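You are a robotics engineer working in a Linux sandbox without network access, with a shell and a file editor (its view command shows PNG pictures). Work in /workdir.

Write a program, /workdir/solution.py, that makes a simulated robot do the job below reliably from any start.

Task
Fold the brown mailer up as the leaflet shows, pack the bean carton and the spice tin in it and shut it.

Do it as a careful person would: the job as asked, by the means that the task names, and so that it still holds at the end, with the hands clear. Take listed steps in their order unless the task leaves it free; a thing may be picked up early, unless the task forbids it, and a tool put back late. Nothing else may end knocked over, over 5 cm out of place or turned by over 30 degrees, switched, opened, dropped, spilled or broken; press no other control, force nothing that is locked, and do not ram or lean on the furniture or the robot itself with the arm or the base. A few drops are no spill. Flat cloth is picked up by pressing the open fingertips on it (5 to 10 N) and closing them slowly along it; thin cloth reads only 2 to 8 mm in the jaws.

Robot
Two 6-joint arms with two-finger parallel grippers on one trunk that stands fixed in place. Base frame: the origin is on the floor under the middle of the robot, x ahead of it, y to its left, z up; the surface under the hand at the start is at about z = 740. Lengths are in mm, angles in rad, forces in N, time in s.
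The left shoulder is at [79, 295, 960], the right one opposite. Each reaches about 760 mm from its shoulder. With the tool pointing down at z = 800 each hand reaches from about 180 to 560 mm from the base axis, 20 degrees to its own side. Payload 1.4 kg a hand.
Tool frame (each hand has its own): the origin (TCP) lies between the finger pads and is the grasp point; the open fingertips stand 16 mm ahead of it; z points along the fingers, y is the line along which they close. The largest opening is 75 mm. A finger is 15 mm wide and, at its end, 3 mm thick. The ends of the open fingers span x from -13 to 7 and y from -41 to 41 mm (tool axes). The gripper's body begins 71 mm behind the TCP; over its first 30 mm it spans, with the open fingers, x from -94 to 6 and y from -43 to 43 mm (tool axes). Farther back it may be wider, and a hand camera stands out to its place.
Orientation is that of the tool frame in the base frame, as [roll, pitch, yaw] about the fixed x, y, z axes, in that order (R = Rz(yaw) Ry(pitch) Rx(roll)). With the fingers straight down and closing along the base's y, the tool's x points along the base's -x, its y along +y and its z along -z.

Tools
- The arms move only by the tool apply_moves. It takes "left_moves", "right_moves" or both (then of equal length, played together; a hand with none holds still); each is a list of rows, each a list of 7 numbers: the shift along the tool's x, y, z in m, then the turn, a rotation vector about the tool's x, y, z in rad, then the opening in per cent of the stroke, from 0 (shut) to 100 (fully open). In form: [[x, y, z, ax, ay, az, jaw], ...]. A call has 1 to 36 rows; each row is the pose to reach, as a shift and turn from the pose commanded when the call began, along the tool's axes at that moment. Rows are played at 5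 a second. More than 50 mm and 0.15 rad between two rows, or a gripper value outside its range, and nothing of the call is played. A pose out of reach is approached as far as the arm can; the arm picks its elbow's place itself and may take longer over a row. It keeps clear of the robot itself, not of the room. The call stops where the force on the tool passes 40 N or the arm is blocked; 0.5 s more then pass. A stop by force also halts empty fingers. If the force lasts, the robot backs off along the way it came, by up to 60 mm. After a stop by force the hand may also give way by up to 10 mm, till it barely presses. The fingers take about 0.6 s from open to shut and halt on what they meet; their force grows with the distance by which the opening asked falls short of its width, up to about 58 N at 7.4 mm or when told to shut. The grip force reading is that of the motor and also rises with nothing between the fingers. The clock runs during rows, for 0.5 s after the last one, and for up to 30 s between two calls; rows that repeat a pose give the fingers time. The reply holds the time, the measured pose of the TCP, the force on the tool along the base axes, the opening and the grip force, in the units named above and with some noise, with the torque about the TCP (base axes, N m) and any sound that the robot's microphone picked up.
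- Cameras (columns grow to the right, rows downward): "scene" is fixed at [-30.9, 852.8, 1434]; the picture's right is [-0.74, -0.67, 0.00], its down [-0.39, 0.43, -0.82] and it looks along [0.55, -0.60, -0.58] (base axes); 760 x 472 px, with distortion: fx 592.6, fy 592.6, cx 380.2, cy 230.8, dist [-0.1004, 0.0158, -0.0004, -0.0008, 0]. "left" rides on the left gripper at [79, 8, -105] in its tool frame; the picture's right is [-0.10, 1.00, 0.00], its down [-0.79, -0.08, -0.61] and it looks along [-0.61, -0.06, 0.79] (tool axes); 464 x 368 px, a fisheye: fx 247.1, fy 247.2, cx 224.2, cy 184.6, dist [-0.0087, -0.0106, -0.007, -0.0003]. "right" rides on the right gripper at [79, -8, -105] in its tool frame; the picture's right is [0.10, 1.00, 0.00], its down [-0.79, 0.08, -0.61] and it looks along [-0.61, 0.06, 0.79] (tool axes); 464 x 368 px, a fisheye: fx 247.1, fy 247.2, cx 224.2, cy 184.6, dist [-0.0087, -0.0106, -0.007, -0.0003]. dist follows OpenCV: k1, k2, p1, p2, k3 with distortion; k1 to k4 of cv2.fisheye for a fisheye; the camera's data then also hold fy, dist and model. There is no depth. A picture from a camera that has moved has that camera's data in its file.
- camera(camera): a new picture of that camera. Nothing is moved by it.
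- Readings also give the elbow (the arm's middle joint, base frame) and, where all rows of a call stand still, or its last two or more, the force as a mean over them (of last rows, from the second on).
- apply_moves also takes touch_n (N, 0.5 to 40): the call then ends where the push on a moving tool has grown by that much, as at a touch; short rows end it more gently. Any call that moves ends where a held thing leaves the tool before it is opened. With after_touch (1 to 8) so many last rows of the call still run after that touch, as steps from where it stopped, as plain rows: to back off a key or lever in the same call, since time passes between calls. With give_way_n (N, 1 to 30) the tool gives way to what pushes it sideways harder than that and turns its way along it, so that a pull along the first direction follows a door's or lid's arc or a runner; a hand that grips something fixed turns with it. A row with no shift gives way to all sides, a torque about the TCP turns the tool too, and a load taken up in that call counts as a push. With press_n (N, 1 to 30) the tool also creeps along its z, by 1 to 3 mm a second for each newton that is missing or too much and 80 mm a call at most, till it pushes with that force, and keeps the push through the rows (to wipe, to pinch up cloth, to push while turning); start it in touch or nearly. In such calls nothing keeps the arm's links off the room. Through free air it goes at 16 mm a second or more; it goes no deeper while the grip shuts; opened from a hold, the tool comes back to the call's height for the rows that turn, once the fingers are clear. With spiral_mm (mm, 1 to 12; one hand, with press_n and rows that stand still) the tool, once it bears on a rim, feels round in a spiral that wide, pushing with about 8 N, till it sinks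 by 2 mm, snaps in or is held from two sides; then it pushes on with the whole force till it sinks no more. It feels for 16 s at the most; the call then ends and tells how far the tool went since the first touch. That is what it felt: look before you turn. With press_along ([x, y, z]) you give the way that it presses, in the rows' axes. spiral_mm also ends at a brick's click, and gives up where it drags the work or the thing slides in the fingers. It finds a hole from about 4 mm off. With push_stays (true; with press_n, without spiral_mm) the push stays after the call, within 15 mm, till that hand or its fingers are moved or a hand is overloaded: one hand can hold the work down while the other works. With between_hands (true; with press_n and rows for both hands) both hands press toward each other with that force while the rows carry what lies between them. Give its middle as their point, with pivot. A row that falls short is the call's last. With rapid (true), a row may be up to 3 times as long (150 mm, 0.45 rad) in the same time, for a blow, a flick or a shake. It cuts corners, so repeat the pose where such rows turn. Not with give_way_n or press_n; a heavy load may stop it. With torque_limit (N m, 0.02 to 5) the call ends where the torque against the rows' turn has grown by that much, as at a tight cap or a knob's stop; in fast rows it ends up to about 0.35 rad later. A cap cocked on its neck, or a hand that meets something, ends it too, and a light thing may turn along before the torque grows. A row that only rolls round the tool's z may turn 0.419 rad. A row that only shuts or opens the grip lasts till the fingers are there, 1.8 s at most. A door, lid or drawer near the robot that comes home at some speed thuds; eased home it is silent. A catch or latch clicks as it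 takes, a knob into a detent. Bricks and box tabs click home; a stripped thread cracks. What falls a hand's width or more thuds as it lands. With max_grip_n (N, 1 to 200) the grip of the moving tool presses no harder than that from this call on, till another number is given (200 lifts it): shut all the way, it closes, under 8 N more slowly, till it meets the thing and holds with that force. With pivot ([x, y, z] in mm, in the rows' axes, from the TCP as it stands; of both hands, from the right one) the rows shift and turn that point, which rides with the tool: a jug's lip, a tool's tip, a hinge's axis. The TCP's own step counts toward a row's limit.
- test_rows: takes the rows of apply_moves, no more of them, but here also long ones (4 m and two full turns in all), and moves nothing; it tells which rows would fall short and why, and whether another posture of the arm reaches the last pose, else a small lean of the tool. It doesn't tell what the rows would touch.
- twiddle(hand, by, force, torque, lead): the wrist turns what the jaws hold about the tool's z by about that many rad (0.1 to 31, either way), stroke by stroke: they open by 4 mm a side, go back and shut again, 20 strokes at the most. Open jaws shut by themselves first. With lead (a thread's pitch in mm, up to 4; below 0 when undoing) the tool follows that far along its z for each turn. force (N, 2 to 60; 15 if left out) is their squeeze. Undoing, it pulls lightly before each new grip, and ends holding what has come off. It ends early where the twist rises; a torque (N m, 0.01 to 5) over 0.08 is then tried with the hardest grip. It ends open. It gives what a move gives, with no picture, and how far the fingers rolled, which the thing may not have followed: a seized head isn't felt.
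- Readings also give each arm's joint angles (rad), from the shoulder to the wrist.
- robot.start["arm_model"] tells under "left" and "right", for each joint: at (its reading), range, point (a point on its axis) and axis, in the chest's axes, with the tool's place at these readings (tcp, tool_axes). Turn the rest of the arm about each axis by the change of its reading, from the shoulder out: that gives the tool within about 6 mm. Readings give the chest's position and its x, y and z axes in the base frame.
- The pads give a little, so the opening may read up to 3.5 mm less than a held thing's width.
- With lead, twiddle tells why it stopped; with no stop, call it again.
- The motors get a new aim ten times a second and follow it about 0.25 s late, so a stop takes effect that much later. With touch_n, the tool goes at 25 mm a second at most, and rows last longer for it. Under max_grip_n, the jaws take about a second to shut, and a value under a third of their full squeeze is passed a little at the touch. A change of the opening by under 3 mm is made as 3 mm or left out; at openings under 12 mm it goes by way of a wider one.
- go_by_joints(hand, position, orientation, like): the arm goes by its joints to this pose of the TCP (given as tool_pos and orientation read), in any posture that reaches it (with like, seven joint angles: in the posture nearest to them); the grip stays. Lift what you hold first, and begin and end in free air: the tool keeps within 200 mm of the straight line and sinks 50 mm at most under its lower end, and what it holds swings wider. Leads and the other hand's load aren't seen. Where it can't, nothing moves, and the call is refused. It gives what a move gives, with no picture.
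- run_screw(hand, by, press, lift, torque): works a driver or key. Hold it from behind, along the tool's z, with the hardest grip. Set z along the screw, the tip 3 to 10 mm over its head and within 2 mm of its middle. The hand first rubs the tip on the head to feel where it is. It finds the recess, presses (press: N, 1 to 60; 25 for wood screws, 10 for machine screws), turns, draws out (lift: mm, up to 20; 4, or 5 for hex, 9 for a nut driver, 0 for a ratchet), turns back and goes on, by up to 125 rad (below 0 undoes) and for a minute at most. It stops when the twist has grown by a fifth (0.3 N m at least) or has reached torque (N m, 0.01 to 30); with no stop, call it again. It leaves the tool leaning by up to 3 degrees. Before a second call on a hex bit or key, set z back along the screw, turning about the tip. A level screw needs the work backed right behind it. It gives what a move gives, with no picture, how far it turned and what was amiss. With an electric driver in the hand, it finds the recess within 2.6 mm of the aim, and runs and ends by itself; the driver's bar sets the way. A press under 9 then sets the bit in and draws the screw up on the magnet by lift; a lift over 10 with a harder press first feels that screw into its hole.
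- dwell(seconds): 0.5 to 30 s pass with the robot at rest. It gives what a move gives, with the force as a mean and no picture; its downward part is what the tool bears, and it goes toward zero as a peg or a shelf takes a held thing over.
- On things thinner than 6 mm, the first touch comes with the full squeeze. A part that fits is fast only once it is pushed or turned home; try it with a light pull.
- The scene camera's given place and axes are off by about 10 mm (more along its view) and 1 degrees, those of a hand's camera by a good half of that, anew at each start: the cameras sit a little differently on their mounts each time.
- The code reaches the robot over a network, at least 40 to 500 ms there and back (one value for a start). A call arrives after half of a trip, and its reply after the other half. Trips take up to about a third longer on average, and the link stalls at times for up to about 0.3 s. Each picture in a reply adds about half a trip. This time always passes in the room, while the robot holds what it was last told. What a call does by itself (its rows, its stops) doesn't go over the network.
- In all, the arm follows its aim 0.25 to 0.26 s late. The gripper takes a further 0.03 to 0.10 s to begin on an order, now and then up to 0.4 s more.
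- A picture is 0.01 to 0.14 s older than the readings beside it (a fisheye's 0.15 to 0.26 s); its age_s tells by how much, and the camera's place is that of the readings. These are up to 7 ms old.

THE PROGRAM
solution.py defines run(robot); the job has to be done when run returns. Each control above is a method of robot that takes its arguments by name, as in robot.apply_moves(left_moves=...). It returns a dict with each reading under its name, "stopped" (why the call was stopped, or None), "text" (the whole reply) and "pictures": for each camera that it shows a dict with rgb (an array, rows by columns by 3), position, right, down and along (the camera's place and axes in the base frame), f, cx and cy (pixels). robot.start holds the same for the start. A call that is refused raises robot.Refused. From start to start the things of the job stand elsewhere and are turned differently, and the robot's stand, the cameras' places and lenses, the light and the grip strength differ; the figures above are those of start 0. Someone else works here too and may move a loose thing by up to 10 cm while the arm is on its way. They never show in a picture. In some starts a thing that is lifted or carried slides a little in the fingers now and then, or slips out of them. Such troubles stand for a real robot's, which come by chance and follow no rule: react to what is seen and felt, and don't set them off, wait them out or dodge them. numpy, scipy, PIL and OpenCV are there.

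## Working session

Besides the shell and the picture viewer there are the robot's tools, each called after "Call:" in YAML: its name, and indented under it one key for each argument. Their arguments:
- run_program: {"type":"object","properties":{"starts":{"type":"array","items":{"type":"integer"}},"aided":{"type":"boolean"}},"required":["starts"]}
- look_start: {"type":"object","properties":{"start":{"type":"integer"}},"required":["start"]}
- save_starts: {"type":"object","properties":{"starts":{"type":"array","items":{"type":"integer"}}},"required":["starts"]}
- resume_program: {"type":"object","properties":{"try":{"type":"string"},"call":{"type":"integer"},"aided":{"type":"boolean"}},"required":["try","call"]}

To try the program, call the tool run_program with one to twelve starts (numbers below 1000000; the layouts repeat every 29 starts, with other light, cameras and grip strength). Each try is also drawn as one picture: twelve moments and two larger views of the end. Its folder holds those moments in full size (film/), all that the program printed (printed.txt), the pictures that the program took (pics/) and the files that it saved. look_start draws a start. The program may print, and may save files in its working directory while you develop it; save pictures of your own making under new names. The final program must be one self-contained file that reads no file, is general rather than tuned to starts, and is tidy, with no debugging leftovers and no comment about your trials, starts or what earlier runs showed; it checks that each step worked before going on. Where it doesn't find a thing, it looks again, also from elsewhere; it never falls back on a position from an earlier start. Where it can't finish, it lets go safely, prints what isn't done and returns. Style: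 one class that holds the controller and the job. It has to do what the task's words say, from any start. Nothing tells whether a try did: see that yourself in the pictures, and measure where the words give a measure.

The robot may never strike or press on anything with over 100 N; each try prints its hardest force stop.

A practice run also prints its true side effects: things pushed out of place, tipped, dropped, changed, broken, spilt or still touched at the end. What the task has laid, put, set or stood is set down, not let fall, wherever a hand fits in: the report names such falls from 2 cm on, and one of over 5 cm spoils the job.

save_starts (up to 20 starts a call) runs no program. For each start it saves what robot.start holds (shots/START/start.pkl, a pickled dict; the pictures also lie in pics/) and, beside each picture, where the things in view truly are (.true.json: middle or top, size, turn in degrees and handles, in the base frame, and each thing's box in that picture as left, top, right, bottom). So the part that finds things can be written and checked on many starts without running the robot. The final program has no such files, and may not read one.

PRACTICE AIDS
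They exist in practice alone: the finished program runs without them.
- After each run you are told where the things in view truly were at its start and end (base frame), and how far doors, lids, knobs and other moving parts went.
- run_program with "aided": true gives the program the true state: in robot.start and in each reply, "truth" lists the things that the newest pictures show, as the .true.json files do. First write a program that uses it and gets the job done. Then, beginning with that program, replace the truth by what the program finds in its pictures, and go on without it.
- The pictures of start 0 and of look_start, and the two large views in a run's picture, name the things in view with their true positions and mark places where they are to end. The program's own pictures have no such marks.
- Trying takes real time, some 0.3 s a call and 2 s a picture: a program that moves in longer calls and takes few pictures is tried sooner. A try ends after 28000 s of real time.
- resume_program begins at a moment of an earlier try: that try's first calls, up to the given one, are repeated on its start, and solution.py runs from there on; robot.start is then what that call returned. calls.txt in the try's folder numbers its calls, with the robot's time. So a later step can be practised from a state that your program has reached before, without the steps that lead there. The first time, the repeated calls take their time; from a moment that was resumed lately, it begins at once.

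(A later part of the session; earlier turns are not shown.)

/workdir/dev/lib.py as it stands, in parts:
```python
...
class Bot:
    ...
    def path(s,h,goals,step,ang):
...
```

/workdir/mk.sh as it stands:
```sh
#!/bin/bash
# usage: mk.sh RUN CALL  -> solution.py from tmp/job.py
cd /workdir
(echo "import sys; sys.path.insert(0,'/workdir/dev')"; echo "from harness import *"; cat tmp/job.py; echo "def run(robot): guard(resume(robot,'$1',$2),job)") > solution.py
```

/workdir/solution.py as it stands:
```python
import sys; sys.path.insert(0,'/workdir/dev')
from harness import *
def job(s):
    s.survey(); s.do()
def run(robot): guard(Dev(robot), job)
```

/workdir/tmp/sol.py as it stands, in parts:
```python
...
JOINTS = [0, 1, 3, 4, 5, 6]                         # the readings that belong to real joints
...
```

Call:
run_program:
  starts: [7,4,12,5]
  aided: true

```text
start 7: the program ran to its end; ended at 679 s after 318 calls; force stops 0; side effects: none; picture: runs/126_start7/film.png
truly, at the start (base frame, mm): brown mailer middle [434.0, -118.0, 741.0], turned 38.0 degrees; bean carton middle [415.0, 255.0, 751.0], turned -23.0 degrees; brown mailer inside top [432.0, -114.0, 743.0], turned 38.0 degrees; spice tin middle [481.0, -424.0, 749.0], turned 86.0 degrees; brown mailer lid middle [318.0, 32.0, 741.0], turned to -0.0 degrees (shut 90.0, open 0.0); brown mailer tuck flap middle [262.0, 103.0, 741.0], turned to -0.0 degrees (shut 90.0, open 0.0); brown mailer left lid wing middle [225.0, -40.0, 741.0], turned to 0.0 degrees (shut 90.0, open 0.0); brown mailer back wall middle [375.0, -42.0, 741.0], turned to -0.0 degrees (shut 90.0, open 0.0); brown mailer right lid wing middle [410.0, 104.0, 741.0], turned to 0.0 degrees (shut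 90.0, open 0.0); brown mailer left back ear middle [276.0, -122.0, 741.0], turned to 0.0 degrees (shut 90.0, open 0.0); brown mailer right back ear middle [477.0, 35.0, 741.0], turned to 0.0 degrees (shut 90.0, open 0.0); brown mailer left outer wall middle [326.0, -202.0, 741.0], turned to 0.0 degrees (shut 90.0, open 0.0); brown mailer left wall top middle [296.0, -225.0, 741.0], turned to 0.0 degrees (shut 90.0, open 0.0); brown mailer right outer wall middle [543.0, -33.0, 741.0], turned to 0.0 degrees (shut 90.0, open 0.0); brown mailer left inner wall middle [267.0, -248.0, 741.0], turned to 0.0 degrees (shut 90.0, open 0.0); brown mailer left front ear middle [392.0, -270.0, 741.0], turned to -0.0 degrees (shut 90.0, open 0.0)
truly, at the end (base frame, mm): brown mailer middle [397.0, 16.0, 742.0], turned -4.0 degrees; bean carton middle [554.0, 409.0, 751.0], turned -53.0 degrees; brown mailer inside top [397.0, 20.0, 743.0], turned -4.0 degrees; spice tin middle [478.0, -467.0, 749.0], turned 86.0 degrees; brown mailer tuck flap middle [411.0, 217.0, 904.0], turned to 1.2 degrees (shut 90.0, open 0.0); brown mailer left lid wing middle [290.0, 176.0, 829.0], turned to -0.0 degrees (shut 90.0, open 0.0); brown mailer lid middle [407.0, 168.0, 828.0], turned to 23.6 degrees (shut 90.0, open 0.0); brown mailer left back ear middle [276.0, 114.0, 759.0], turned to -0.8 degrees (shut 90.0, open 0.0); brown mailer right lid wing middle [525.0, 160.0, 829.0], turned to 0.0 degrees (shut 90.0, open 0.0); brown mailer back wall middle [403.0, 106.0, 760.0], turned to 32.7 degrees (shut 90.0, open 0.0); brown mailer front wall middle [390.0, -79.0, 745.0], turned to 6.6 degrees (shut 90.0, open 0.0); brown mailer left front ear middle [263.0, -69.0, 746.0], turned to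 0.8 degrees (shut 90.0, open 0.0); brown mailer left outer wall middle [259.0, 26.0, 742.0], turned to 0.5 degrees (shut 90.0, open 0.0); brown mailer left wall top middle [222.0, 28.0, 742.0], turned to -0.6 degrees (shut 90.0, open 0.0); brown mailer left inner wall middle [186.0, 31.0, 742.0], turned to -0.7 degrees (shut 90.0, open 0.0); brown mailer right front ear middle [517.0, -87.0, 745.0], turned to 0.1 degrees (shut 90.0, open 0.0)
truly, parts that move: brown mailer lid turns from 90 (shut) to 0 (open) degrees: -0 at the start, -0 to 47.6 on the way, 23.6 at the end; brown mailer tuck flap turns from 90 (shut) to 0 (open) degrees: -0 at the start, -0 to 1.6 on the way, 1.2 at the end; brown mailer left lid wing turns from 90 (shut) to 0 (open) degrees: 0 at the start, 0 to 0 on the way, -0 at the end; brown mailer back wall turns from 90 (shut) to 0 (open) degrees: -0 at the start, -0 to 71.7 on the way, 32.7 at the end; brown mailer right lid wing turns from 90 (shut) to 0 (open) degrees: 0 at the start, 0 to 0 on the way, 0 at the end; brown mailer left back ear turns from 90 (shut) to 0 (open) degrees: 0 at the start, -0.9 to 0 on the way, -0.8 at the end; brown mailer right back ear turns from 90 (shut) to 0 (open) degrees: 0 at the start, -1.3 to 0.1 on the way, -1.1 at the end; brown mailer left outer wall turns from 90 (shut) to 0 (open) degrees: 0 at the start, 0 to 2.7 on the way, 0.5 at the end
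SNAG again and again: start the long walls
[]
[318] end | 397 16 742 -4 lid=24 tuck=1 back=33 bearR=-1 front=7
0:57 1:136 2:174 2:221 2:270

start 4: the program ran to its end; ended at 469 s after 259 calls; force stops 5, the hardest at 57 N; side effects: none; picture: runs/126_start4/film.png
truly, at the start (base frame, mm): brown mailer middle [310.0, -58.0, 741.0], turned -135.0 degrees; bean carton middle [241.0, 250.0, 751.0], turned -81.0 degrees; brown mailer inside top [312.0, -61.0, 743.0], turned -135.0 degrees; spice tin middle [321.0, -505.0, 749.0], turned 67.0 degrees; brown mailer front wall middle [242.0, 10.0, 741.0], turned to 0.0 degrees (shut 90.0, open 0.0); brown mailer right back ear middle [285.0, -215.0, 741.0], turned to 0.0 degrees (shut 90.0, open 0.0); brown mailer right lid wing middle [360.0, -276.0, 741.0], turned to 0.0 degrees (shut 90.0, open 0.0); brown mailer left front ear middle [334.0, 99.0, 741.0], turned to -0.0 degrees (shut 90.0, open 0.0); brown mailer right outer wall middle [212.0, -155.0, 741.0], turned to 0.0 degrees (shut 90.0, open 0.0); brown mailer right wall top middle [185.0, -181.0, 741.0], turned to 0.0 degrees (shut 90.0, open 0.0); brown mailer left outer wall middle [407.0, 39.0, 741.0], turned to 0.0 degrees (shut 90.0, open 0.0); brown mailer right inner wall middle [159.0, -207.0, 741.0], turned to 0.0 degrees (shut 90.0, open 0.0); brown mailer back wall middle [377.0, -126.0, 741.0], turned to -0.0 degrees (shut 90.0, open 0.0); brown mailer lid middle [443.0, -192.0, 741.0], turned to -0.0 degrees (shut 90.0, open 0.0); brown mailer right front ear middle [153.0, -81.0, 741.0], turned to -0.0 degrees (shut 90.0, open 0.0); brown mailer left wall top middle [434.0, 65.0, 741.0], turned to 0.0 degrees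 (shut 90.0, open 0.0)
truly, at the end (base frame, mm): brown mailer middle [310.0, -58.0, 741.0], turned -135.0 degrees; bean carton middle [241.0, 250.0, 751.0], turned -81.0 degrees; brown mailer inside top [312.0, -61.0, 743.0], turned -135.0 degrees; spice tin middle [296.0, -605.0, 749.0], turned 37.0 degrees; brown mailer right back ear middle [285.0, -215.0, 741.0], turned to 0.0 degrees (shut 90.0, open 0.0); brown mailer right lid wing middle [360.0, -276.0, 741.0], turned to 0.0 degrees (shut 90.0, open 0.0); brown mailer right outer wall middle [212.0, -155.0, 741.0], turned to 0.0 degrees (shut 90.0, open 0.0); brown mailer right wall top middle [185.0, -181.0, 741.0], turned to 0.0 degrees (shut 90.0, open 0.0); brown mailer right inner wall middle [159.0, -207.0, 741.0], turned to 0.0 degrees (shut 90.0, open 0.0); brown mailer left front ear middle [334.0, 99.0, 741.0], turned to -0.0 degrees (shut 90.0, open 0.0); leaflet middle [602.0, 270.0, 873.0], turned -74.0 degrees; brown mailer back wall middle [377.0, -126.0, 741.0], turned to -0.0 degrees (shut 90.0, open 0.0); brown mailer lid middle [443.0, -192.0, 741.0], turned to -0.0 degrees (shut 90.0, open 0.0); brown mailer right front ear middle [153.0, -81.0, 741.0], turned to -0.0 degrees (shut 90.0, open 0.0); brown mailer left inner wall middle [460.0, 91.0, 741.0], turned to 0.0 degrees (shut 90.0, open 0.0); brown mailer left wall top middle [434.0, 65.0, 741.0], turned to 0.0 degrees (shut 90.0, open 0.0)
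truly, parts that move: brown mailer front wall turns from 90 (shut) to 0 (open) degrees: 0 at the start, 0 to 0 on the way, 0 at the end; brown mailer right back ear turns from 90 (shut) to 0 (open) degrees: 0 at the start, 0 to 0 on the way, 0 at the end; brown mailer right lid wing turns from 90 (shut) to 0 (open) degrees: 0 at the start, 0 to 0 on the way, 0 at the end; brown mailer left front ear turns from 90 (shut) to 0 (open) degrees: -0 at the start, -0 to -0 on the way, -0 at the end; brown mailer right outer wall turns from 90 (shut) to 0 (open) degrees: 0 at the start, 0 to 0 on the way, 0 at the end; brown mailer right wall top turns from 90 (shut) to 0 (open) degrees: 0 at the start, 0 to 0 on the way, 0 at the end; brown mailer left outer wall turns from 90 (shut) to 0 (open) degrees: 0 at the start, 0 to 0 on the way, 0 at the end; brown mailer right inner wall turns from 90 (shut) to 0 (open) degrees: 0 at the start, 0 to 0 on the way, 0 at the end
Trouble: stopped in row 3 (left hand): the force on the tool passed its limit at 43 N (the readings are from after the stop); the commanded pose is now the measured one
Trouble: stopped in row 3 (left hand): the force on the tool passed its limit at 54 N (the readings are from after the stop); the commanded pose is now the measured one
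Trouble: stopped in row 2 (left hand): the force on the tool passed its limit at 57 N (the readings are from after the stop); the commanded pose is now the measured one
Trouble: stopped in row 1 (left hand): the force on the tool passed its limit at 43 N (the readings are from after the stop); the commanded pose is now the measured one
Trouble: stopped in row 3 (left hand): the force on the tool passed its limit at 54 N (the readings are from after the stop); the commanded pose is now the measured one
SNAG again and again: lay the blank out
[]
[259] end | 310 -58 741 -135 
0:57 0:116 0:152 0:188 0:222

start 12: the program ran to its end; ended at 584 s after 300 calls; force stops 5, the hardest at 54 N; side effects: none; picture: runs/126_start12/film.png
truly, at the start (base frame, mm): brown mailer middle [376.0, -12.0, 741.0], turned -94.0 degrees; bean carton middle [499.0, 350.0, 751.0], turned -21.0 degrees; brown mailer inside top [380.0, -13.0, 743.0], turned -94.0 degrees; spice tin middle [559.0, -252.0, 749.0], turned -167.0 degrees; brown mailer right inner wall middle [361.0, -223.0, 741.0], turned to 0.0 degrees (shut 90.0, open 0.0); brown mailer right wall top middle [364.0, -187.0, 741.0], turned to 0.0 degrees (shut 90.0, open 0.0); brown mailer right outer wall middle [367.0, -149.0, 741.0], turned to 0.0 degrees (shut 90.0, open 0.0); brown mailer right front ear middle [273.0, -133.0, 741.0], turned to -0.0 degrees (shut 90.0, open 0.0); brown mailer left inner wall middle [391.0, 199.0, 741.0], turned to 0.0 degrees (shut 90.0, open 0.0); brown mailer right back ear middle [461.0, -146.0, 741.0], turned to 0.0 degrees (shut 90.0, open 0.0); brown mailer left wall top middle [388.0, 162.0, 741.0], turned to 0.0 degrees (shut 90.0, open 0.0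); brown mailer left front ear middle [291.0, 122.0, 741.0], turned to -0.0 degrees (shut 90.0, open 0.0)
truly, at the end (base frame, mm): brown mailer middle [376.0, -12.0, 741.0], turned -94.0 degrees; bean carton middle [558.0, 407.0, 751.0], turned -51.0 degrees; brown mailer inside top [380.0, -13.0, 743.0], turned -94.0 degrees; spice tin middle [559.0, -408.0, 749.0], turned -137.0 degrees; brown mailer left inner wall middle [391.0, 199.0, 741.0], turned to 0.0 degrees (shut 90.0, open 0.0); brown mailer left wall top middle [388.0, 162.0, 741.0], turned to 0.0 degrees (shut 90.0, open 0.0); brown mailer right outer wall middle [367.0, -149.0, 741.0], turned to 0.0 degrees (shut 90.0, open 0.0); brown mailer right wall top middle [364.0, -187.0, 741.0], turned to 0.0 degrees (shut 90.0, open 0.0); brown mailer right inner wall middle [361.0, -223.0, 741.0], turned to 0.0 degrees (shut 90.0, open 0.0); brown mailer right back ear middle [461.0, -146.0, 741.0], turned to 0.0 degrees (shut 90.0, open 0.0); brown mailer left front ear middle [291.0, 122.0, 741.0], turned to -0.0 degrees (shut 90.0, open 0.0); brown mailer left outer wall middle [386.0, 125.0, 741.0], turned to 0.0 degrees (shut 90.0, open 0.0); brown mailer right front ear middle [273.0, -133.0, 741.0], turned to -0.0 degrees (shut 90.0, open 0.0); brown mailer back wall middle [472.0, -19.0, 741.0], turned to -0.0 degrees (shut 90.0, open 0.0); brown mailer right lid wing middle [557.0, -143.0, 741.0], turned to 0.0 degrees (shut 90.0, open 0.0); brown mailer front wall middle [281.0, -6.0, 741.0], turned to 0.0 degrees (shut 90.0, open 0.0)
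truly, parts that move: brown mailer right inner wall turns from 90 (shut) to 0 (open) degrees: 0 at the start, 0 to 0 on the way, 0 at the end; brown mailer right wall top turns from 90 (shut) to 0 (open) degrees: 0 at the start, 0 to 0 on the way, 0 at the end; brown mailer right outer wall turns from 90 (shut) to 0 (open) degrees: 0 at the start, 0 to 0 on the way, 0 at the end; brown mailer right front ear turns from 90 (shut) to 0 (open) degrees: -0 at the start, -0 to -0 on the way, -0 at the end; brown mailer left inner wall turns from 90 (shut) to 0 (open) degrees: 0 at the start, 0 to 0 on the way, 0 at the end; brown mailer right back ear turns from 90 (shut) to 0 (open) degrees: 0 at the start, 0 to 0 on the way, 0 at the end; brown mailer left wall top turns from 90 (shut) to 0 (open) degrees: 0 at the start, 0 to 0 on the way, 0 at the end; brown mailer left front ear turns from 90 (shut) to 0 (open) degrees: -0 at the start, -0 to -0 on the way, -0 at the end
Trouble: stopped in row 1 (left hand): the force on the tool passed its limit at 46 N (the readings are from after the stop); the commanded pose is now the measured one
Trouble: stopped in row 1 (left hand): the force on the tool passed its limit at 45 N (the readings are from after the stop); the commanded pose is now the measured one
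Trouble: stopped in row 4 (left hand): the force on the tool passed its limit at 49 N (the readings are from after the stop); the commanded pose is now the measured one
Trouble: stopped in row 1 (left hand): the force on the tool passed its limit at 54 N (the readings are from after the stop); the commanded pose is now the measured one
Trouble: stopped in row 1 (left hand): the force on the tool passed its limit at 47 N (the readings are from after the stop); the commanded pose is now the measured one
SNAG again and again: lay the blank out
[]
[300] end | 376 -12 741 -94 
0:57 0:148 0:185 0:225 0:261

start 5: the program ran to its end; ended at 431 s after 265 calls; force stops 5, the hardest at 53 N; side effects: none; picture: runs/126_start5/film.png
truly, at the start (base frame, mm): brown mailer middle [339.0, -140.0, 741.0], turned -113.0 degrees; bean carton middle [251.0, 302.0, 751.0], turned 144.0 degrees; brown mailer inside top [342.0, -142.0, 743.0], turned -113.0 degrees; spice tin middle [360.0, -519.0, 749.0], turned -138.0 degrees; brown mailer right outer wall middle [284.0, -266.0, 741.0], turned to 0.0 degrees (shut 90.0, open 0.0); brown mailer right wall top middle [270.0, -301.0, 741.0], turned to 0.0 degrees (shut 90.0, open 0.0); brown mailer right inner wall middle [255.0, -334.0, 741.0], turned to 0.0 degrees (shut 90.0, open 0.0); brown mailer right back ear middle [375.0, -294.0, 741.0], turned to 0.0 degrees (shut 90.0, open 0.0); brown mailer right front ear middle [202.0, -220.0, 741.0], turned to -0.0 degrees (shut 90.0, open 0.0); brown mailer back wall middle [427.0, -178.0, 741.0], turned to -0.0 degrees (shut 90.0, open 0.0); brown mailer front wall middle [251.0, -102.0, 741.0], turned to 0.0 degrees (shut 90.0, open 0.0); brown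 mailer right lid wing middle [467.0, -323.0, 741.0], turned to 0.0 degrees (shut 90.0, open 0.0); brown mailer lid middle [513.0, -215.0, 741.0], turned to -0.0 degrees (shut 90.0, open 0.0); leaflet middle [658.0, 260.0, 873.0], turned -89.0 degrees; brown mailer left outer wall middle [393.0, -14.0, 741.0], turned to 0.0 degrees (shut 90.0, open 0.0); brown mailer left back ear middle [476.0, -60.0, 741.0], turned to 0.0 degrees (shut 90.0, open 0.0)
truly, at the end (base frame, mm): brown mailer middle [338.0, -139.0, 742.0], turned -114.0 degrees; bean carton middle [251.0, 302.0, 751.0], turned 144.0 degrees; brown mailer inside top [341.0, -141.0, 743.0], turned -114.0 degrees; spice tin middle [474.0, -599.0, 749.0], turned -168.0 degrees; brown mailer right back ear middle [373.0, -294.0, 742.0], turned to 0.0 degrees (shut 90.0, open 0.0); brown mailer right outer wall middle [283.0, -265.0, 742.0], turned to -0.0 degrees (shut 90.0, open 0.0); brown mailer right wall top middle [268.0, -300.0, 742.0], turned to -0.0 degrees (shut 90.0, open 0.0); brown mailer right inner wall middle [253.0, -333.0, 742.0], turned to -0.0 degrees (shut 90.0, open 0.0); brown mailer right lid wing middle [465.0, -323.0, 742.0], turned to 0.0 degrees (shut 90.0, open 0.0); brown mailer back wall middle [425.0, -178.0, 742.0], turned to -0.0 degrees (shut 90.0, open 0.0); brown mailer right front ear middle [200.0, -218.0, 742.0], turned to 0.0 degrees (shut 90.0, open 0.0); brown mailer lid middle [511.0, -216.0, 741.0], turned to 0.0 degrees (shut 90.0, open 0.0); brown mailer front wall middle [251.0, -101.0, 742.0], turned to 0.0 degrees (shut 90.0, open 0.0); brown mailer left inner wall middle [423.0, 54.0, 742.0], turned to -0.0 degrees (shut 90.0, open 0.0); leaflet middle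 [658.0, 260.0, 873.0], turned -89.0 degrees; brown mailer left front ear middle [303.0, 15.0, 742.0], turned to 0.0 degrees (shut 90.0, open 0.0)
truly, parts that move: brown mailer right outer wall turns from 90 (shut) to 0 (open) degrees: 0 at the start, 0 to 0 on the way, -0 at the end; brown mailer right wall top turns from 90 (shut) to 0 (open) degrees: 0 at the start, 0 to 0 on the way, -0 at the end; brown mailer right inner wall turns from 90 (shut) to 0 (open) degrees: 0 at the start, 0 to 0 on the way, -0 at the end; brown mailer right back ear turns from 90 (shut) to 0 (open) degrees: 0 at the start, 0 to 0 on the way, 0 at the end; brown mailer right front ear turns from 90 (shut) to 0 (open) degrees: -0 at the start, -0 to -0 on the way, 0 at the end; brown mailer back wall turns from 90 (shut) to 0 (open) degrees: -0 at the start, -0 to -0 on the way, -0 at the end; brown mailer front wall turns from 90 (shut) to 0 (open) degrees: 0 at the start, 0 to 0 on the way, 0 at the end; brown mailer right lid wing turns from 90 (shut) to 0 (open) degrees: 0 at the start, 0 to 0 on the way, 0 at the end
Trouble: stopped in row 4 (left hand): the force on the tool passed its limit at 44 N (the readings are from after the stop); the commanded pose is now the measured one
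Trouble: stopped in row 3 (left hand): the force on the tool passed its limit at 53 N (the readings are from after the stop); the commanded pose is now the measured one
Trouble: stopped in row 1 (left hand): the force on the tool passed its limit at 41 N (the readings are from after the stop); the commanded pose is now the measured one
Trouble: stopped in row 1 (left hand): the force on the tool passed its limit at 41 N (the readings are from after the stop); the commanded pose is now the measured one
Trouble: stopped in row 3 (left hand): the force on the tool passed its limit at 50 N (the readings are from after the stop); the commanded pose is now the measured one
SNAG again and again: lay the blank out
[]
[265] end | 338 -139 742 -114 
0:57 0:116 0:153 0:189 0:227
```

```bash
cd /workdir; for s in 12 4; do cut -c1-190 runs/126_start$s/trace.txt | grep -v '| $' | awk '/== 0/{c++} c==1' | head -50; echo; done
```

```text
== 0 lay the blank out [57]
   land right 7.3 [-4.  1. 10.]
   land left 5.8 [-4.  0. 10.]
   land left 3.3 [-3.  2. 10.]
   land right 7.0 [-2. -0. 10.]
  [126] ['stopped in row 1 (left hand): the force on the tool passed its limit at 46 N (the readings are from after the stop); the commanded']
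SNAG stopped in row 1 (left hand): the force on the tool passed its limit at 46 N (the readings lay_out:1512 slide:1124

== 0 lay the blank out [57]
   land right 2.3 [-1.  0. 14.]
   land left 0.8 [-5.  4. 19.]
   land right 2.5 [-3.  1. 15.]
  [94] ['stopped in row 3 (left hand): the force on the tool passed its limit at 43 N (the readings are from after the stop); the commanded']
SNAG stopped in row 3 (left hand): the force on the tool passed its limit at 43 N (the readings lay_out:1512 slide:1124
     ! r J4 lim 8@[ 46 33 245.]
```

```bash
cd /workdir; cut -c1-170 runs/126_start7/trace.txt | grep -v '| $' | awk '/== 1/{c++} c>=1' | head -90
```

```text
== 1 lift the lid [136]
   land right 4.1 [-3. -5.  8.]
[144] pin:888 r(4 35 -0.2) F(-1 -0 16) | 390 26 741 -2 
   land left -3.5 [-1.  0. 11.]
[154] pry:1160 l(-3 235 145.5) F(3 1 -1) | 391 26 741 -2 lid=6
== 2 start the long walls [174]
   land right 4.2 [-2. -3. 10.]
[181] pin:888 r(4 -74 1.0) F(-1 -0 14) | 391 27 742 -2 
[184] start_walls:1528 l(2 123 7.8) F(-0 2 2) | 391 27 744 -2 tilt 3 lid=43 back=6 front=3
[186] bend_front:1220 l(2 123 9.0) F(-0 -0 2) | 392 27 745 -2 tilt 3 tuck=2
     ! l body-lid -1@[ 0 136 12.] l body-tuck -1@[ 0 136 12.] l wrist-tuck -10@[ 0 122  9.]
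[187] bend_front:1222 l(-0 110 44.7) F(-2 1 -3) | 391 25 757 -2 tilt 14 lid=35 outerL=2 outerR=2 front=14
[188] bend_front:1222 l(0 94 85.6) F(-2 1 -4) | 391 20 770 -2 tilt 27 lid=24 front=27
[189] bend_front:1222 l(0 70 115.1) F(-0 4 -6) | 391 18 773 -2 tilt 31 back=32 front=31
[190] bend_front:1222 l(-1 44 144.7) F(0 4 -2) | 391 19 772 -2 tilt 30 lid=27 back=58
[191] bend_front:1223 l(2 114 14.9) F(1 -0 1) | 393 23 743 -3 tilt 1 back=24 outerR=0 front=1
[192] unpin:897 r(3 -72 68.1) F(-0 -1 -1) | 393 24 742 -3 back=26 front=7
   land right 3.9 [-3. -4. 11.]
[199] start_walls:1533 r(3 32 -0.2) F(-1 -1 16) | 393 24 741 -3 
[201] start_walls:1534 l(3 79 57.7) F(0 3 -3) | lid=24 back=71
[202] start_walls:1537 l(-4 208 34.5) F(1 -1 2) | back=30
[203] unpin:897 r(1 36 27.5) F(-1 -0 -1) | 393 24 742 -3 
== 2 start the long walls [221]
   land right 4.4 [-1.  1.  6.]
[236] bend_front:1222 l(0 108 47.1) F(-1 1 -3) | 393 23 748 -3 tilt 6 
     ! l wrist-tuck -3@[ 0 110 44.]
[237] bend_front:1222 l(1 92 88.2) F(-2 1 -3) | 393 20 760 -3 tilt 17 back=38 outerR=2 front=17
[238] bend_front:1222 l(1 66 124.0) F(-0 1 -3) | 393 16 770 -3 tilt 27 back=47 front=27
[239] bend_front:1222 l(1 41 146.9) F(0 2 -2) | 393 18 766 -3 tilt 24 lid=29 back=63 front=24
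[240] bend_front:1223 l(1 115 14.5) F(2 0 2) | 393 17 742 -3 lid=25 back=25 outerR=0 front=8
[241] unpin:897 r(0 -63 69.4) F(-1 -0 -1) | 393 17 741 -3 
   land right 4.2 [-2. -4.  9.]
[248] start_walls:1533 r(2 33 0.0) F(1 -3 14) | 394 19 741 -3 
[250] start_walls:1534 l(1 78 59.1) F(0 3 -2) | lid=24 back=69
[251] start_walls:1537 l(-3 207 34.5) F(2 -1 2) | back=31
[252] unpin:897 r(2 36 28.8) F(-0 -0 -2) | 394 19 742 -3 
     ! l J4 lim 5@[-62 231 318.]
== 2 start the long walls [270]
   land right 2.5 [-1.  1.  5.]
[277] pin:888 r(3 -72 -0.5) F(-1 3 8) | 394 19 745 -3 tilt 3 front=4
[278] pin:888 r(6 -73 -2.7) F(-2 1 16) | 394 18 746 -3 tilt 4 
[283] bend_front:1222 l(1 109 46.4) F(1 1 -1) | 394 18 747 -3 tilt 5 
     ! l wrist-tuck 2@[ 0 111 44.]
[284] bend_front:1222 l(1 93 89.6) F(-2 1 -2) | 394 16 759 -3 tilt 16 back=40 outerR=3 front=16
[285] bend_front:1222 l(-1 65 127.3) F(-2 3 -1) | 394 14 764 -3 tilt 21 back=56 front=21
[286] bend_front:1222 l(1 41 146.9) F(1 3 -2) | 394 14 766 -3 tilt 23 lid=30 back=64 front=23
[287] bend_front:1223 l(2 114 16.2) F(1 1 2) | 395 14 742 -4 tilt 1 lid=24 back=25 outerR=0 front=1
[288] unpin:897 r(0 -69 69.0) F(1 1 -2) | 395 14 741 -4 front=6
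   land right 3.8 [-3. -5.  9.]
[296] start_walls:1533 r(2 31 -0.3) F(0 -1 12) | 397 16 741 -4 back=27
[298] start_walls:1534 l(1 78 58.9) F(-0 3 -2) | back=72
[299] start_walls:1537 l(-5 208 35.6) F(1 -0 2) | back=33
[300] unpin:897 r(1 36 28.5) F(0 -0 -2) | 397 16 742 -4 
SNAG again and again: start the long walls
[318] end | 397 16 742 -4 lid=24 tuck=1 back=33 bearR=-1 front=7
```

```bash
cd /workdir; sed -n 1116,1128p runs/126_start12/sol.py; awk '/== 0/{c++} c==1' runs/126_start12/trace.txt | cut -c1-170 | sed -n '22,50p'; sed -n 115,130p runs/126_start12/calls.txt | cut -c1-250
```

```text
            self.play({hand: [Way(axes, track[0] + 20 * UP, np.zeros(3), 0)]})
            if track[0, 0] > self.edge + 3:
                self.land(hand, Way(axes, track[0], np.zeros(3), 0))
            self.play({hand: [Way(axes, track[0] + UP, np.zeros(3), 0)]}, step=6)
            ways[hand] = [Way(axes, tip, push * (.7 * step / max(norm(step), 2) - UP), 0)
                          for tip, step in zip(track[1:], np.diff(track, axis=0))]
            ways[hand][0] = ways[hand][0]._replace(force=-2 * UP)
        for first in [0, *range(1, len(frames), 3)]:
            self.play({hand: ways[hand][first:first + (3 if first else 1)] for hand in HANDS})
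            for hand in HANDS:
                x, _, z = apply(self.tool_pose(hand), TIP)
                self.arms[hand].shift = self.arms[hand].shift - (z - TABLE + .4) * (x > self.edge) * UP
        self.box = frames[-1]
   land left 5.8 [-4.  0. 10.]
[106] pick:1342 l(-369 94 2.2) F(0 -0 -1) g74.9/0 | 
[107] pick:1343 l(-368 93 3.0) F(-0 1 -1) g54.3/14 | 
[108] pick:1344 l(-369 93 23.2) F(-0 1 -3) g54.3/13 | 
[109] set_down:1357 l(-434 151 23.0) F(1 -5 -1) g54.3/13 | 
[110] set_down:1359 l(-433 150 3.2) F(1 -4 2) g54.3/14 | 
[111] set_down:1360 l(-433 150 3.0) F(2 -5 1) g74.9/0 | 
[112] set_down:1361 l(-433 151 69.0) F(0 1 -1) g74.9/0 | 
[113] slide:1115 l(-171 -81 58.5) F(0 3 -0) g74.9/0 | 
[114] slide:1116 l(-174 -88 17.2) F(0 0 1) | 
   land left 3.3 [-3.  2. 10.]
[117] slide:1119 l(-171 -83 -0.5) F(-1 -2 10) | 
[118] slide:1115 r(140 142 57.5) F(-1 5 -0) g74.9/0 | 
[119] slide:1116 r(142 139 19.4) F(-0 0 1) | 
   land right 7.0 [-2. -0. 10.]
[125] slide:1119 r(141 141 2.7) F(-0 1 -0) | 
  [126] ['stopped in row 1 (left hand): the force on the tool passed its limit at 46 N (the readings are from after the stop); the commanded']
[126] slide:1124 l(-169 -85 -0.6) F(-1 -0 6) r(132 138 1.6) F(-1 1 -0) | 
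SNAG stopped in row 1 (left hand): the force on the tool passed its limit at 46 N (the readings lay_out:1512 slide:1124
[127] withdraw:836 r(135 137 1.4) F(-2 4 1) | 
[128] withdraw:837 r(143 135 66.2) F(-0 1 -1) | 
[129] withdraw:836 l(-169 -85 -0.6) F(-1 -0 10) | 
[130] withdraw:837 l(-187 -96 58.3) F(1 -1 -1) | 
[131] stand_by:953 r(324 -44 200.5) F(-0 2 0) | 
[132] inspect:1020 l(-69 -11 264.4) F(-2 -3 -1) g74.9/0 | 
[133] inspect:1021 l(-69 -11 264.0) F(-2 -3 -2) g74.9/0 | 
[136] inspect:1020 l(-155 0 291.5) F(2 3 1) g74.9/0 | 
[137] inspect:1021 l(-155 1 291.5) F(1 3 2) g74.9/0 | 
[140] stand_by:953 l(-339 -89 199.0) F(-1 2 1) g74.9/0 | 
115 240.8 s apply_moves
116 242.3 s apply_moves
117 243.3 s apply_moves
118 246.0 s apply_moves
119 247.8 s apply_moves
120 249.0 s apply_moves
121 250.5 s apply_moves
122 251.8 s apply_moves
123 253.1 s apply_moves
124 254.4 s apply_moves
125 255.7 s apply_moves
126 257.1 s apply_moves
127 258.7 s apply_moves
128 260.2 s apply_moves
129 261.8 s apply_moves
130 263.4 s apply_moves
```

```bash
cd /workdir; ls runs/126_start12 runs/126_start12/* | head -30; cat > tmp/t.py <<'EOF'
import sys; sys.path.insert(0,'/workdir/dev')
from harness import *
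np.set_printoptions(precision=2)
st=pickle.load(open('/workdir/runs/126_start12/states.pkl','rb'))
for n in (113,114,115,116,117,118,124,125,126,127):
    if n not in st: continue
    d=pickle.loads(st[n]); a=d['arms']['left']; r=d['reply']
    print(n,a.told[:3,3],r['left_tool_pos'],r['left_wrist_force'],np.degrees(a.q),a.drift, np.degrees(np.array(r['left_joint angles'])[JOINTS]+a.bias))
print(r['text']); print(pickle.loads(st[126])['reply']['text'])
EOF
cd tmp; python3 t.py
```

```text
runs/126_start12/calls.txt
runs/126_start12/film.png
runs/126_start12/printed.txt
runs/126_start12/shots.pkl
runs/126_start12/sol.py
runs/126_start12/solution.py
runs/126_start12/states.pkl
runs/126_start12/trace.txt

runs/126_start12:
calls.txt
film
film.png
pics
printed.txt
shots.pkl
sol.py
solution.py
states.pkl
trace.txt

runs/126_start12/film:
00_0s.png
01_25s.png
02_56s.png
03_80s.png
04_104s.png
05_142s.png
06_196s.png
07_250s.png
113 [304.04 166.31 816.48] [302.7, 167.5, 813.9] [3.3, -0.7, -0.1] [ 22.18   1.44 148.04   4.64  74.27 -29.19] [ 1. -1.  1. -1. -1.  1.] [ 22.45   1.78 148.04   4.7   74.07 -28.91]
114 [302.95 166.75 773.36] [297.2, 169.9, 771.6] [0.2, -0.4, 1.0] [ 22.18  11.3  151.17  -8.34  74.27 -29.19] [ 1.  1.  1. -1. -1.  1.] [ 22.34  11.57 151.02  -6.47  73.96 -28.68]
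115 [303.03 166.72 760.2 ] [299.5, 168.7, 758.3] [-0.1, -0.7, 2.1] [ 22.18  14.96 151.78 -12.61  74.27 -29.19] [ 1.  1.  1. -1. -1.  1.] [ 22.34  15.58 151.7  -11.91  73.9  -28.68]
116 [303.04 166.71 756.15] [301.5, 168.0, 756.3] [-2.6, 1.7, 9.7] [ 22.18  16.12 151.93 -13.92  74.27 -29.19] [ 1.  1.  1. -1. -1.  1.] [ 22.28  16.27 151.93 -13.29  73.67 -28.68]
117 [303.06 166.71 757.76] [301.4, 167.6, 756.5] [-1.4, 1.5, 9.6] [ 22.18  15.98 151.91 -13.77  74.27 -29.19] [ 1.   -0.1   0.75 -0.54 -1.    1.  ] [ 22.34  16.27 151.93 -13.4   73.67 -28.68]
118 [303.06 166.71 757.76] [301.5, 167.8, 756.5] [-1.7, 1.9, 7.4] [ 22.18  15.98 151.91 -13.77  74.27 -29.19] [ 1.   -0.1   0.75 -0.54 -1.    1.  ] [ 22.28  16.22 151.93 -13.4   73.56 -28.68]
124 [303.06 166.71 757.76] [301.5, 167.6, 756.5] [-1.2, 0.0, 4.6] [ 22.18  15.98 151.91 -13.77  74.27 -29.19] [ 1.   -0.1   0.75 -0.54 -1.    1.  ] [ 22.28  16.27 152.05 -13.52  73.56 -28.68]
125 [303.06 166.71 757.76] [301.5, 167.6, 756.5] [-2.5, 3.5, 9.8] [ 22.18  15.98 151.91 -13.77  74.27 -29.19] [ 1.   -0.1   0.75 -0.54 -1.    1.  ] [ 22.28  16.27 152.05 -13.52  73.56 -28.62]
126 [300.5 165.1 756.5] [300.5, 165.1, 756.5] [-0.2, 1.0, 6.2] [ 23.58  18.18 148.81 -13.21  74.89 -27.89] [ 1.  1. -1.  1.  1.  1.] [ 23.25  16.67 150.04 -10.08  74.47 -27.59]
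127 [300.5 165.1 756.5] [300.5, 165.1, 756.6] [0.5, 1.2, 4.8] [ 23.58  18.18 148.81 -13.21  74.89 -27.89] [ 1.  1. -1.  1.  1.  1.] [ 23.25  16.67 150.04 -10.08  74.47 -27.59]
t: 258.7
left_tool_pos: [300.5, 165.1, 756.6]
left_orientation: [-3.066, 0.501, 2.264]
left_wrist_force: [0.5, 1.2, 4.8]
left_mean force: [0.06, 1.07, 4.3]
left_torque: [-0.01, 0.08, 0.02]
left_finger_gap: 0.0
left_grip_force: 0.0
left_joint angles: [0.403, 0.286, 0.0, 2.606, -0.169, 1.281, -0.431]
left_elbow: [147.0, 263.0, 1213.0]
right_tool_pos: [504.8, -154.3, 757.2]
right_orientation: [3.129, 0.189, -2.17]
right_wrist_force: [4.7, 2.1, 1.4]
right_mean force: [4.03, 1.59, 1.33]
right_torque: [0.05, 0.05, 0.0]
right_finger_gap: 0.0
right_grip_force: 42.2
right_joint angles: [0.328, 0.979, 0.0, 1.262, 0.757, 1.449, -0.635]
right_elbow: [286.1, -223.0, 1107.1]
right joints allow a turn about the tool's z of: [2.793, -1.396]
chest position: [-0.2, 0.0, 959.8]
chest axes: [[1.0, 0.0, 0.0001], [0.0, 1.0, 0.0], [-0.0001, 0.0, 1.0]]
stops so far: 1, the hardest at 46 N
t: 257.1
left_tool_pos: [300.5, 165.1, 756.5]
left_orientation: [-3.066, 0.499, 2.266]
left_wrist_force: [-0.2, 1.0, 6.2]
left_torque: [0.04, 0.07, 0.03]
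left_finger_gap: 0.0
left_grip_force: 0.0
left_joint angles: [0.403, 0.286, 0.0, 2.606, -0.169, 1.281, -0.431]
left_elbow: [147.0, 263.0, 1213.0]
right_tool_pos: [505.1, -152.7, 757.3]
right_orientation: [3.123, 0.19, -2.171]
right_wrist_force: [1.1, 0.6, -0.3]
right_torque: [0.06, -0.03, 0.01]
right_finger_gap: 0.0
right_grip_force: 42.0
right_joint angles: [0.33, 0.984, 0.0, 1.251, 0.764, 1.442, -0.634]
right_elbow: [287.0, -221.9, 1106.0]
left joints allow a turn about the tool's z of: [1.571, -2.618]
right joints allow a turn about the tool's z of: [2.793, -1.396]
chest position: [-0.1, 0.0, 959.8]
chest axes: [[1.0, 0.0, 0.0001], [0.0, 1.0, 0.0], [-0.0001, 0.0, 1.0]]
stops so far: 1, the hardest at 46 N
stopped in row 1 (left hand): the force on the tool passed its limit at 46 N (the readings are from after the stop); the commanded pose is now the measured one
```

```bash
cd /workdir; ls runs/126_start7/film; sed -n 186,192p runs/126_start7/calls.txt; grep -h -A12 "start_walls" runs/116_start13/trace.txt | cut -c1-150 | head -24; cat dev/mont.py
```

```text
00_0s.png
01_25s.png
02_55s.png
03_94s.png
04_131s.png
05_164s.png
06_209s.png
07_261s.png
08_330s.png
09_464s.png
10_574s.png
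11_679s.png
186 374.4 s apply_moves
187 379.5 s apply_moves
188 381.4 s apply_moves
189 383.1 s apply_moves
190 384.7 s apply_moves
191 387.9 s apply_moves
192 390.8 s apply_moves
[163] start_walls:1455 r(0 337 60.7) F(0 0 1) | 
[164] start_walls:1456 r(4 123 8.0) F(0 1 2) | 398 -45 745 179 tilt 3 outerR=0 back=6 front=3 lid=43
[166] bend_front:1180 r(4 125 8.9) F(-1 2 2) | 399 -44 745 179 tilt 3 
     ! r body-lid -1@[ 5 138 12.] r body-tuck -1@[ 6 177 77.] r wrist-tuck -8@[ 5 124  9.]
[167] bend_front:1182 r(0 111 45.5) F(-3 2 -4) | 399 -43 757 179 tilt 14 front=14 lid=35
[168] bend_front:1182 r(1 94 87.5) F(-3 1 -4) | 399 -37 770 179 tilt 28 front=27 lid=24
[169] bend_front:1182 r(2 69 122.3) F(-0 3 -4) | 399 -30 782 179 tilt 40 outerR=-1 back=8 front=40
[170] bend_front:1182 r(1 45 144.5) F(-0 1 -4) | 399 -21 790 179 tilt 51 front=51
[171] bend_front:1183 r(2 116 12.5) F(2 -1 1) | 406 -42 761 -179 tilt 19 outerR=2 back=2 front=18 lid=28
     ! r mot-tuck -31@[ 5 137 29.] r cam-tuck -16@[ 5 137 29.] r cam-lid -9@[ 5 137 29.] r mot-lid -3@[ 5 140 13.] r cam-wingR -8@[ 5 140 13.] r wrist
[172] unpin:866 l(4 -75 68.1) F(0 -0 -2) | 
[173] start_walls:1460 l(3 22 66.8) F(4 -2 0) | 
   land left 1.5 [-1.  4. 13.]
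[179] start_walls:1461 l(5 31 0.1) F(1 -2 14) | 410 -50 741 -180 outerR=0 back=21 lid=38
[180] start_walls:1461 l(6 31 -0.1) F(0 -2 17) | 
[181] start_walls:1462 r(0 80 59.1) F(-1 3 -3) | 410 -51 741 -180 back=79 lid=24
[182] start_walls:1465 r(-4 211 35.0) F(-0 -1 -1) | back=34
[183] unpin:866 l(4 34 27.5) F(-0 1 -1) | 
[184] inspect:984 l(89 -100 256.0) F(-2 1 1) | 
[187] inspect:984 r(73 198 255.4) F(-3 1 1) | 
[189] track | 
== 3 raise the back wall [189]
[190] pin:856 l(2 -34 48.3) F(3 -1 1) | 
   land left 1.4 [-2.  2.  7.]
import sys,cv2,glob,numpy as np
# mont.py run pattern scale cols [from] [to]
run,pat,sc,cols=sys.argv[1],sys.argv[2],float(sys.argv[3]),int(sys.argv[4])
d=glob.glob('/workdir/runs/%s*'%run)[0]
fs=sorted(f for p in pat.split(',') for f in glob.glob(d+'/'+p))
a=int(sys.argv[5]) if len(sys.argv)>5 else 0; z=int(sys.argv[6]) if len(sys.argv)>6 else None
fs=fs[a:z]; ims=[]
for f in fs:
    i=cv2.imread(f); i=cv2.resize(i,None,fx=sc,fy=sc,interpolation=cv2.INTER_CUBIC if sc>1 else cv2.INTER_AREA)
    if ('left' in f or 'right' in f) and '/pics/' in f: i=i[::-1,::-1].copy()
    cv2.putText(i,f.split('/')[-1][:-4],(5,18),0,.6,(0,0,255),2); ims.append(i)
H=max(i.shape[0] for i in ims);W=max(i.shape[1] for i in ims)
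ims=[cv2.copyMakeBorder(i,0,H-i.shape[0],0,W-i.shape[1],0) for i in ims]
while len(ims)%cols: ims.append(ims[0]*0)
cv2.imwrite('/workdir/tmp/m.png',np.vstack([np.hstack(ims[i:i+cols]) for i in range(0,len(ims),cols)]))
```

```bash
cd /workdir; cat > tmp/job.py <<'EOF'
def job(s):
    s.pic('scene'); s.pic('right')
EOF
./mk.sh 126_start7 190
```

```text
(no output)
```

Call:
resume_program:
  try: "126_start7"
  call: 190
  aided: true

```text
start 7: the program ran to its end; ended at 386 s after 2 calls; force stops 0; side effects: sampler front is still touched; sampler lid is still touched; sampler left inner is still touched; picture: runs/127_start7/film.png
truly, at the start (base frame, mm): brown mailer middle [434.0, -118.0, 741.0], turned 38.0 degrees; bean carton middle [415.0, 255.0, 751.0], turned -23.0 degrees; brown mailer inside top [432.0, -114.0, 743.0], turned 38.0 degrees; spice tin middle [481.0, -424.0, 749.0], turned 86.0 degrees; brown mailer lid middle [318.0, 32.0, 741.0], turned to -0.0 degrees (shut 90.0, open 0.0); brown mailer tuck flap middle [262.0, 103.0, 741.0], turned to -0.0 degrees (shut 90.0, open 0.0); brown mailer left lid wing middle [225.0, -40.0, 741.0], turned to 0.0 degrees (shut 90.0, open 0.0); brown mailer back wall middle [375.0, -42.0, 741.0], turned to -0.0 degrees (shut 90.0, open 0.0); brown mailer right lid wing middle [410.0, 104.0, 741.0], turned to 0.0 degrees (shut 90.0, open 0.0); brown mailer left back ear middle [276.0, -122.0, 741.0], turned to 0.0 degrees (shut 90.0, open 0.0); brown mailer right back ear middle [477.0, 35.0, 741.0], turned to 0.0 degrees (shut 90.0, open 0.0); brown mailer left outer wall middle [326.0, -202.0, 741.0], turned to 0.0 degrees (shut 90.0, open 0.0); brown mailer left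 wall top middle [296.0, -225.0, 741.0], turned to 0.0 degrees (shut 90.0, open 0.0); brown mailer right outer wall middle [543.0, -33.0, 741.0], turned to 0.0 degrees (shut 90.0, open 0.0); brown mailer left inner wall middle [267.0, -248.0, 741.0], turned to 0.0 degrees (shut 90.0, open 0.0); brown mailer left front ear middle [392.0, -270.0, 741.0], turned to -0.0 degrees (shut 90.0, open 0.0)
truly, at the end (base frame, mm): brown mailer middle [391.0, 19.0, 772.0], turned -2.0 degrees; bean carton middle [554.0, 409.0, 751.0], turned -53.0 degrees; brown mailer inside top [391.0, 21.0, 776.0], turned -2.0 degrees; spice tin middle [478.0, -467.0, 749.0], turned 86.0 degrees; brown mailer front wall middle [388.0, -68.0, 742.0], turned to 29.5 degrees (shut 90.0, open 0.0); brown mailer lid middle [392.0, 50.0, 925.0], turned to 27.0 degrees (shut 90.0, open 0.0); brown mailer back wall middle [393.0, 73.0, 837.0], turned to 57.9 degrees (shut 90.0, open 0.0); brown mailer left front ear middle [261.0, -63.0, 742.0], turned to 0.8 degrees (shut 90.0, open 0.0); brown mailer right lid wing middle [510.0, 45.0, 926.0], turned to 0.0 degrees (shut 90.0, open 0.0); brown mailer left lid wing middle [275.0, 53.0, 926.0], turned to 0.0 degrees (shut 90.0, open 0.0); brown mailer right front ear middle [516.0, -72.0, 742.0], turned to 0.0 degrees (shut 90.0, open 0.0); brown mailer tuck flap middle [391.0, 11.0, 1007.0], turned to 1.3 degrees (shut 90.0, open 0.0); brown mailer right back ear middle [520.0, 69.0, 836.0], turned to 0.0 degrees (shut 90.0, open 0.0); brown mailer left back ear middle [266.0, 78.0, 836.0], turned to -0.3 degrees (shut 90.0, open 0.0); brown mailer left outer wall middle [254.0, 23.0, 773.0], turned to 1.3 degrees (shut 90.0, open 0.0); brown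 mailer right outer wall middle [528.0, 14.0, 773.0], turned to 1.3 degrees (shut 90.0, open 0.0)
truly, parts that move: brown mailer lid turns from 90 (shut) to 0 (open) degrees: -0 at the start, -0 to 47.6 on the way, 27 at the end; brown mailer tuck flap turns from 90 (shut) to 0 (open) degrees: -0 at the start, -0 to 1.6 on the way, 1.3 at the end; brown mailer left lid wing turns from 90 (shut) to 0 (open) degrees: 0 at the start, 0 to 0 on the way, 0 at the end; brown mailer back wall turns from 90 (shut) to 0 (open) degrees: -0 at the start, -0 to 57.9 on the way, 57.9 at the end; brown mailer right lid wing turns from 90 (shut) to 0 (open) degrees: 0 at the start, 0 to 0 on the way, 0 at the end; brown mailer left back ear turns from 90 (shut) to 0 (open) degrees: 0 at the start, -0.3 to 0 on the way, -0.3 at the end; brown mailer right back ear turns from 90 (shut) to 0 (open) degrees: 0 at the start, 0 to 0 on the way, 0 at the end; brown mailer left outer wall turns from 90 (shut) to 0 (open) degrees: 0 at the start, 0 to 2.2 on the way, 1.3 at the end
[192] end | 391 19 772 -2 tilt 30 lid=27 tuck=1 back=58 outerL=1 outerR=1 front=30
0:57 1:136 2:174
```

```bash
cd /workdir; ls runs/127_start7/pics; python3 dev/mont.py 127_start7 'pics/*scene.png' 1.6 1 -1
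```

```text
228_scene.json
228_scene.png
229_right.json
229_right.png
```

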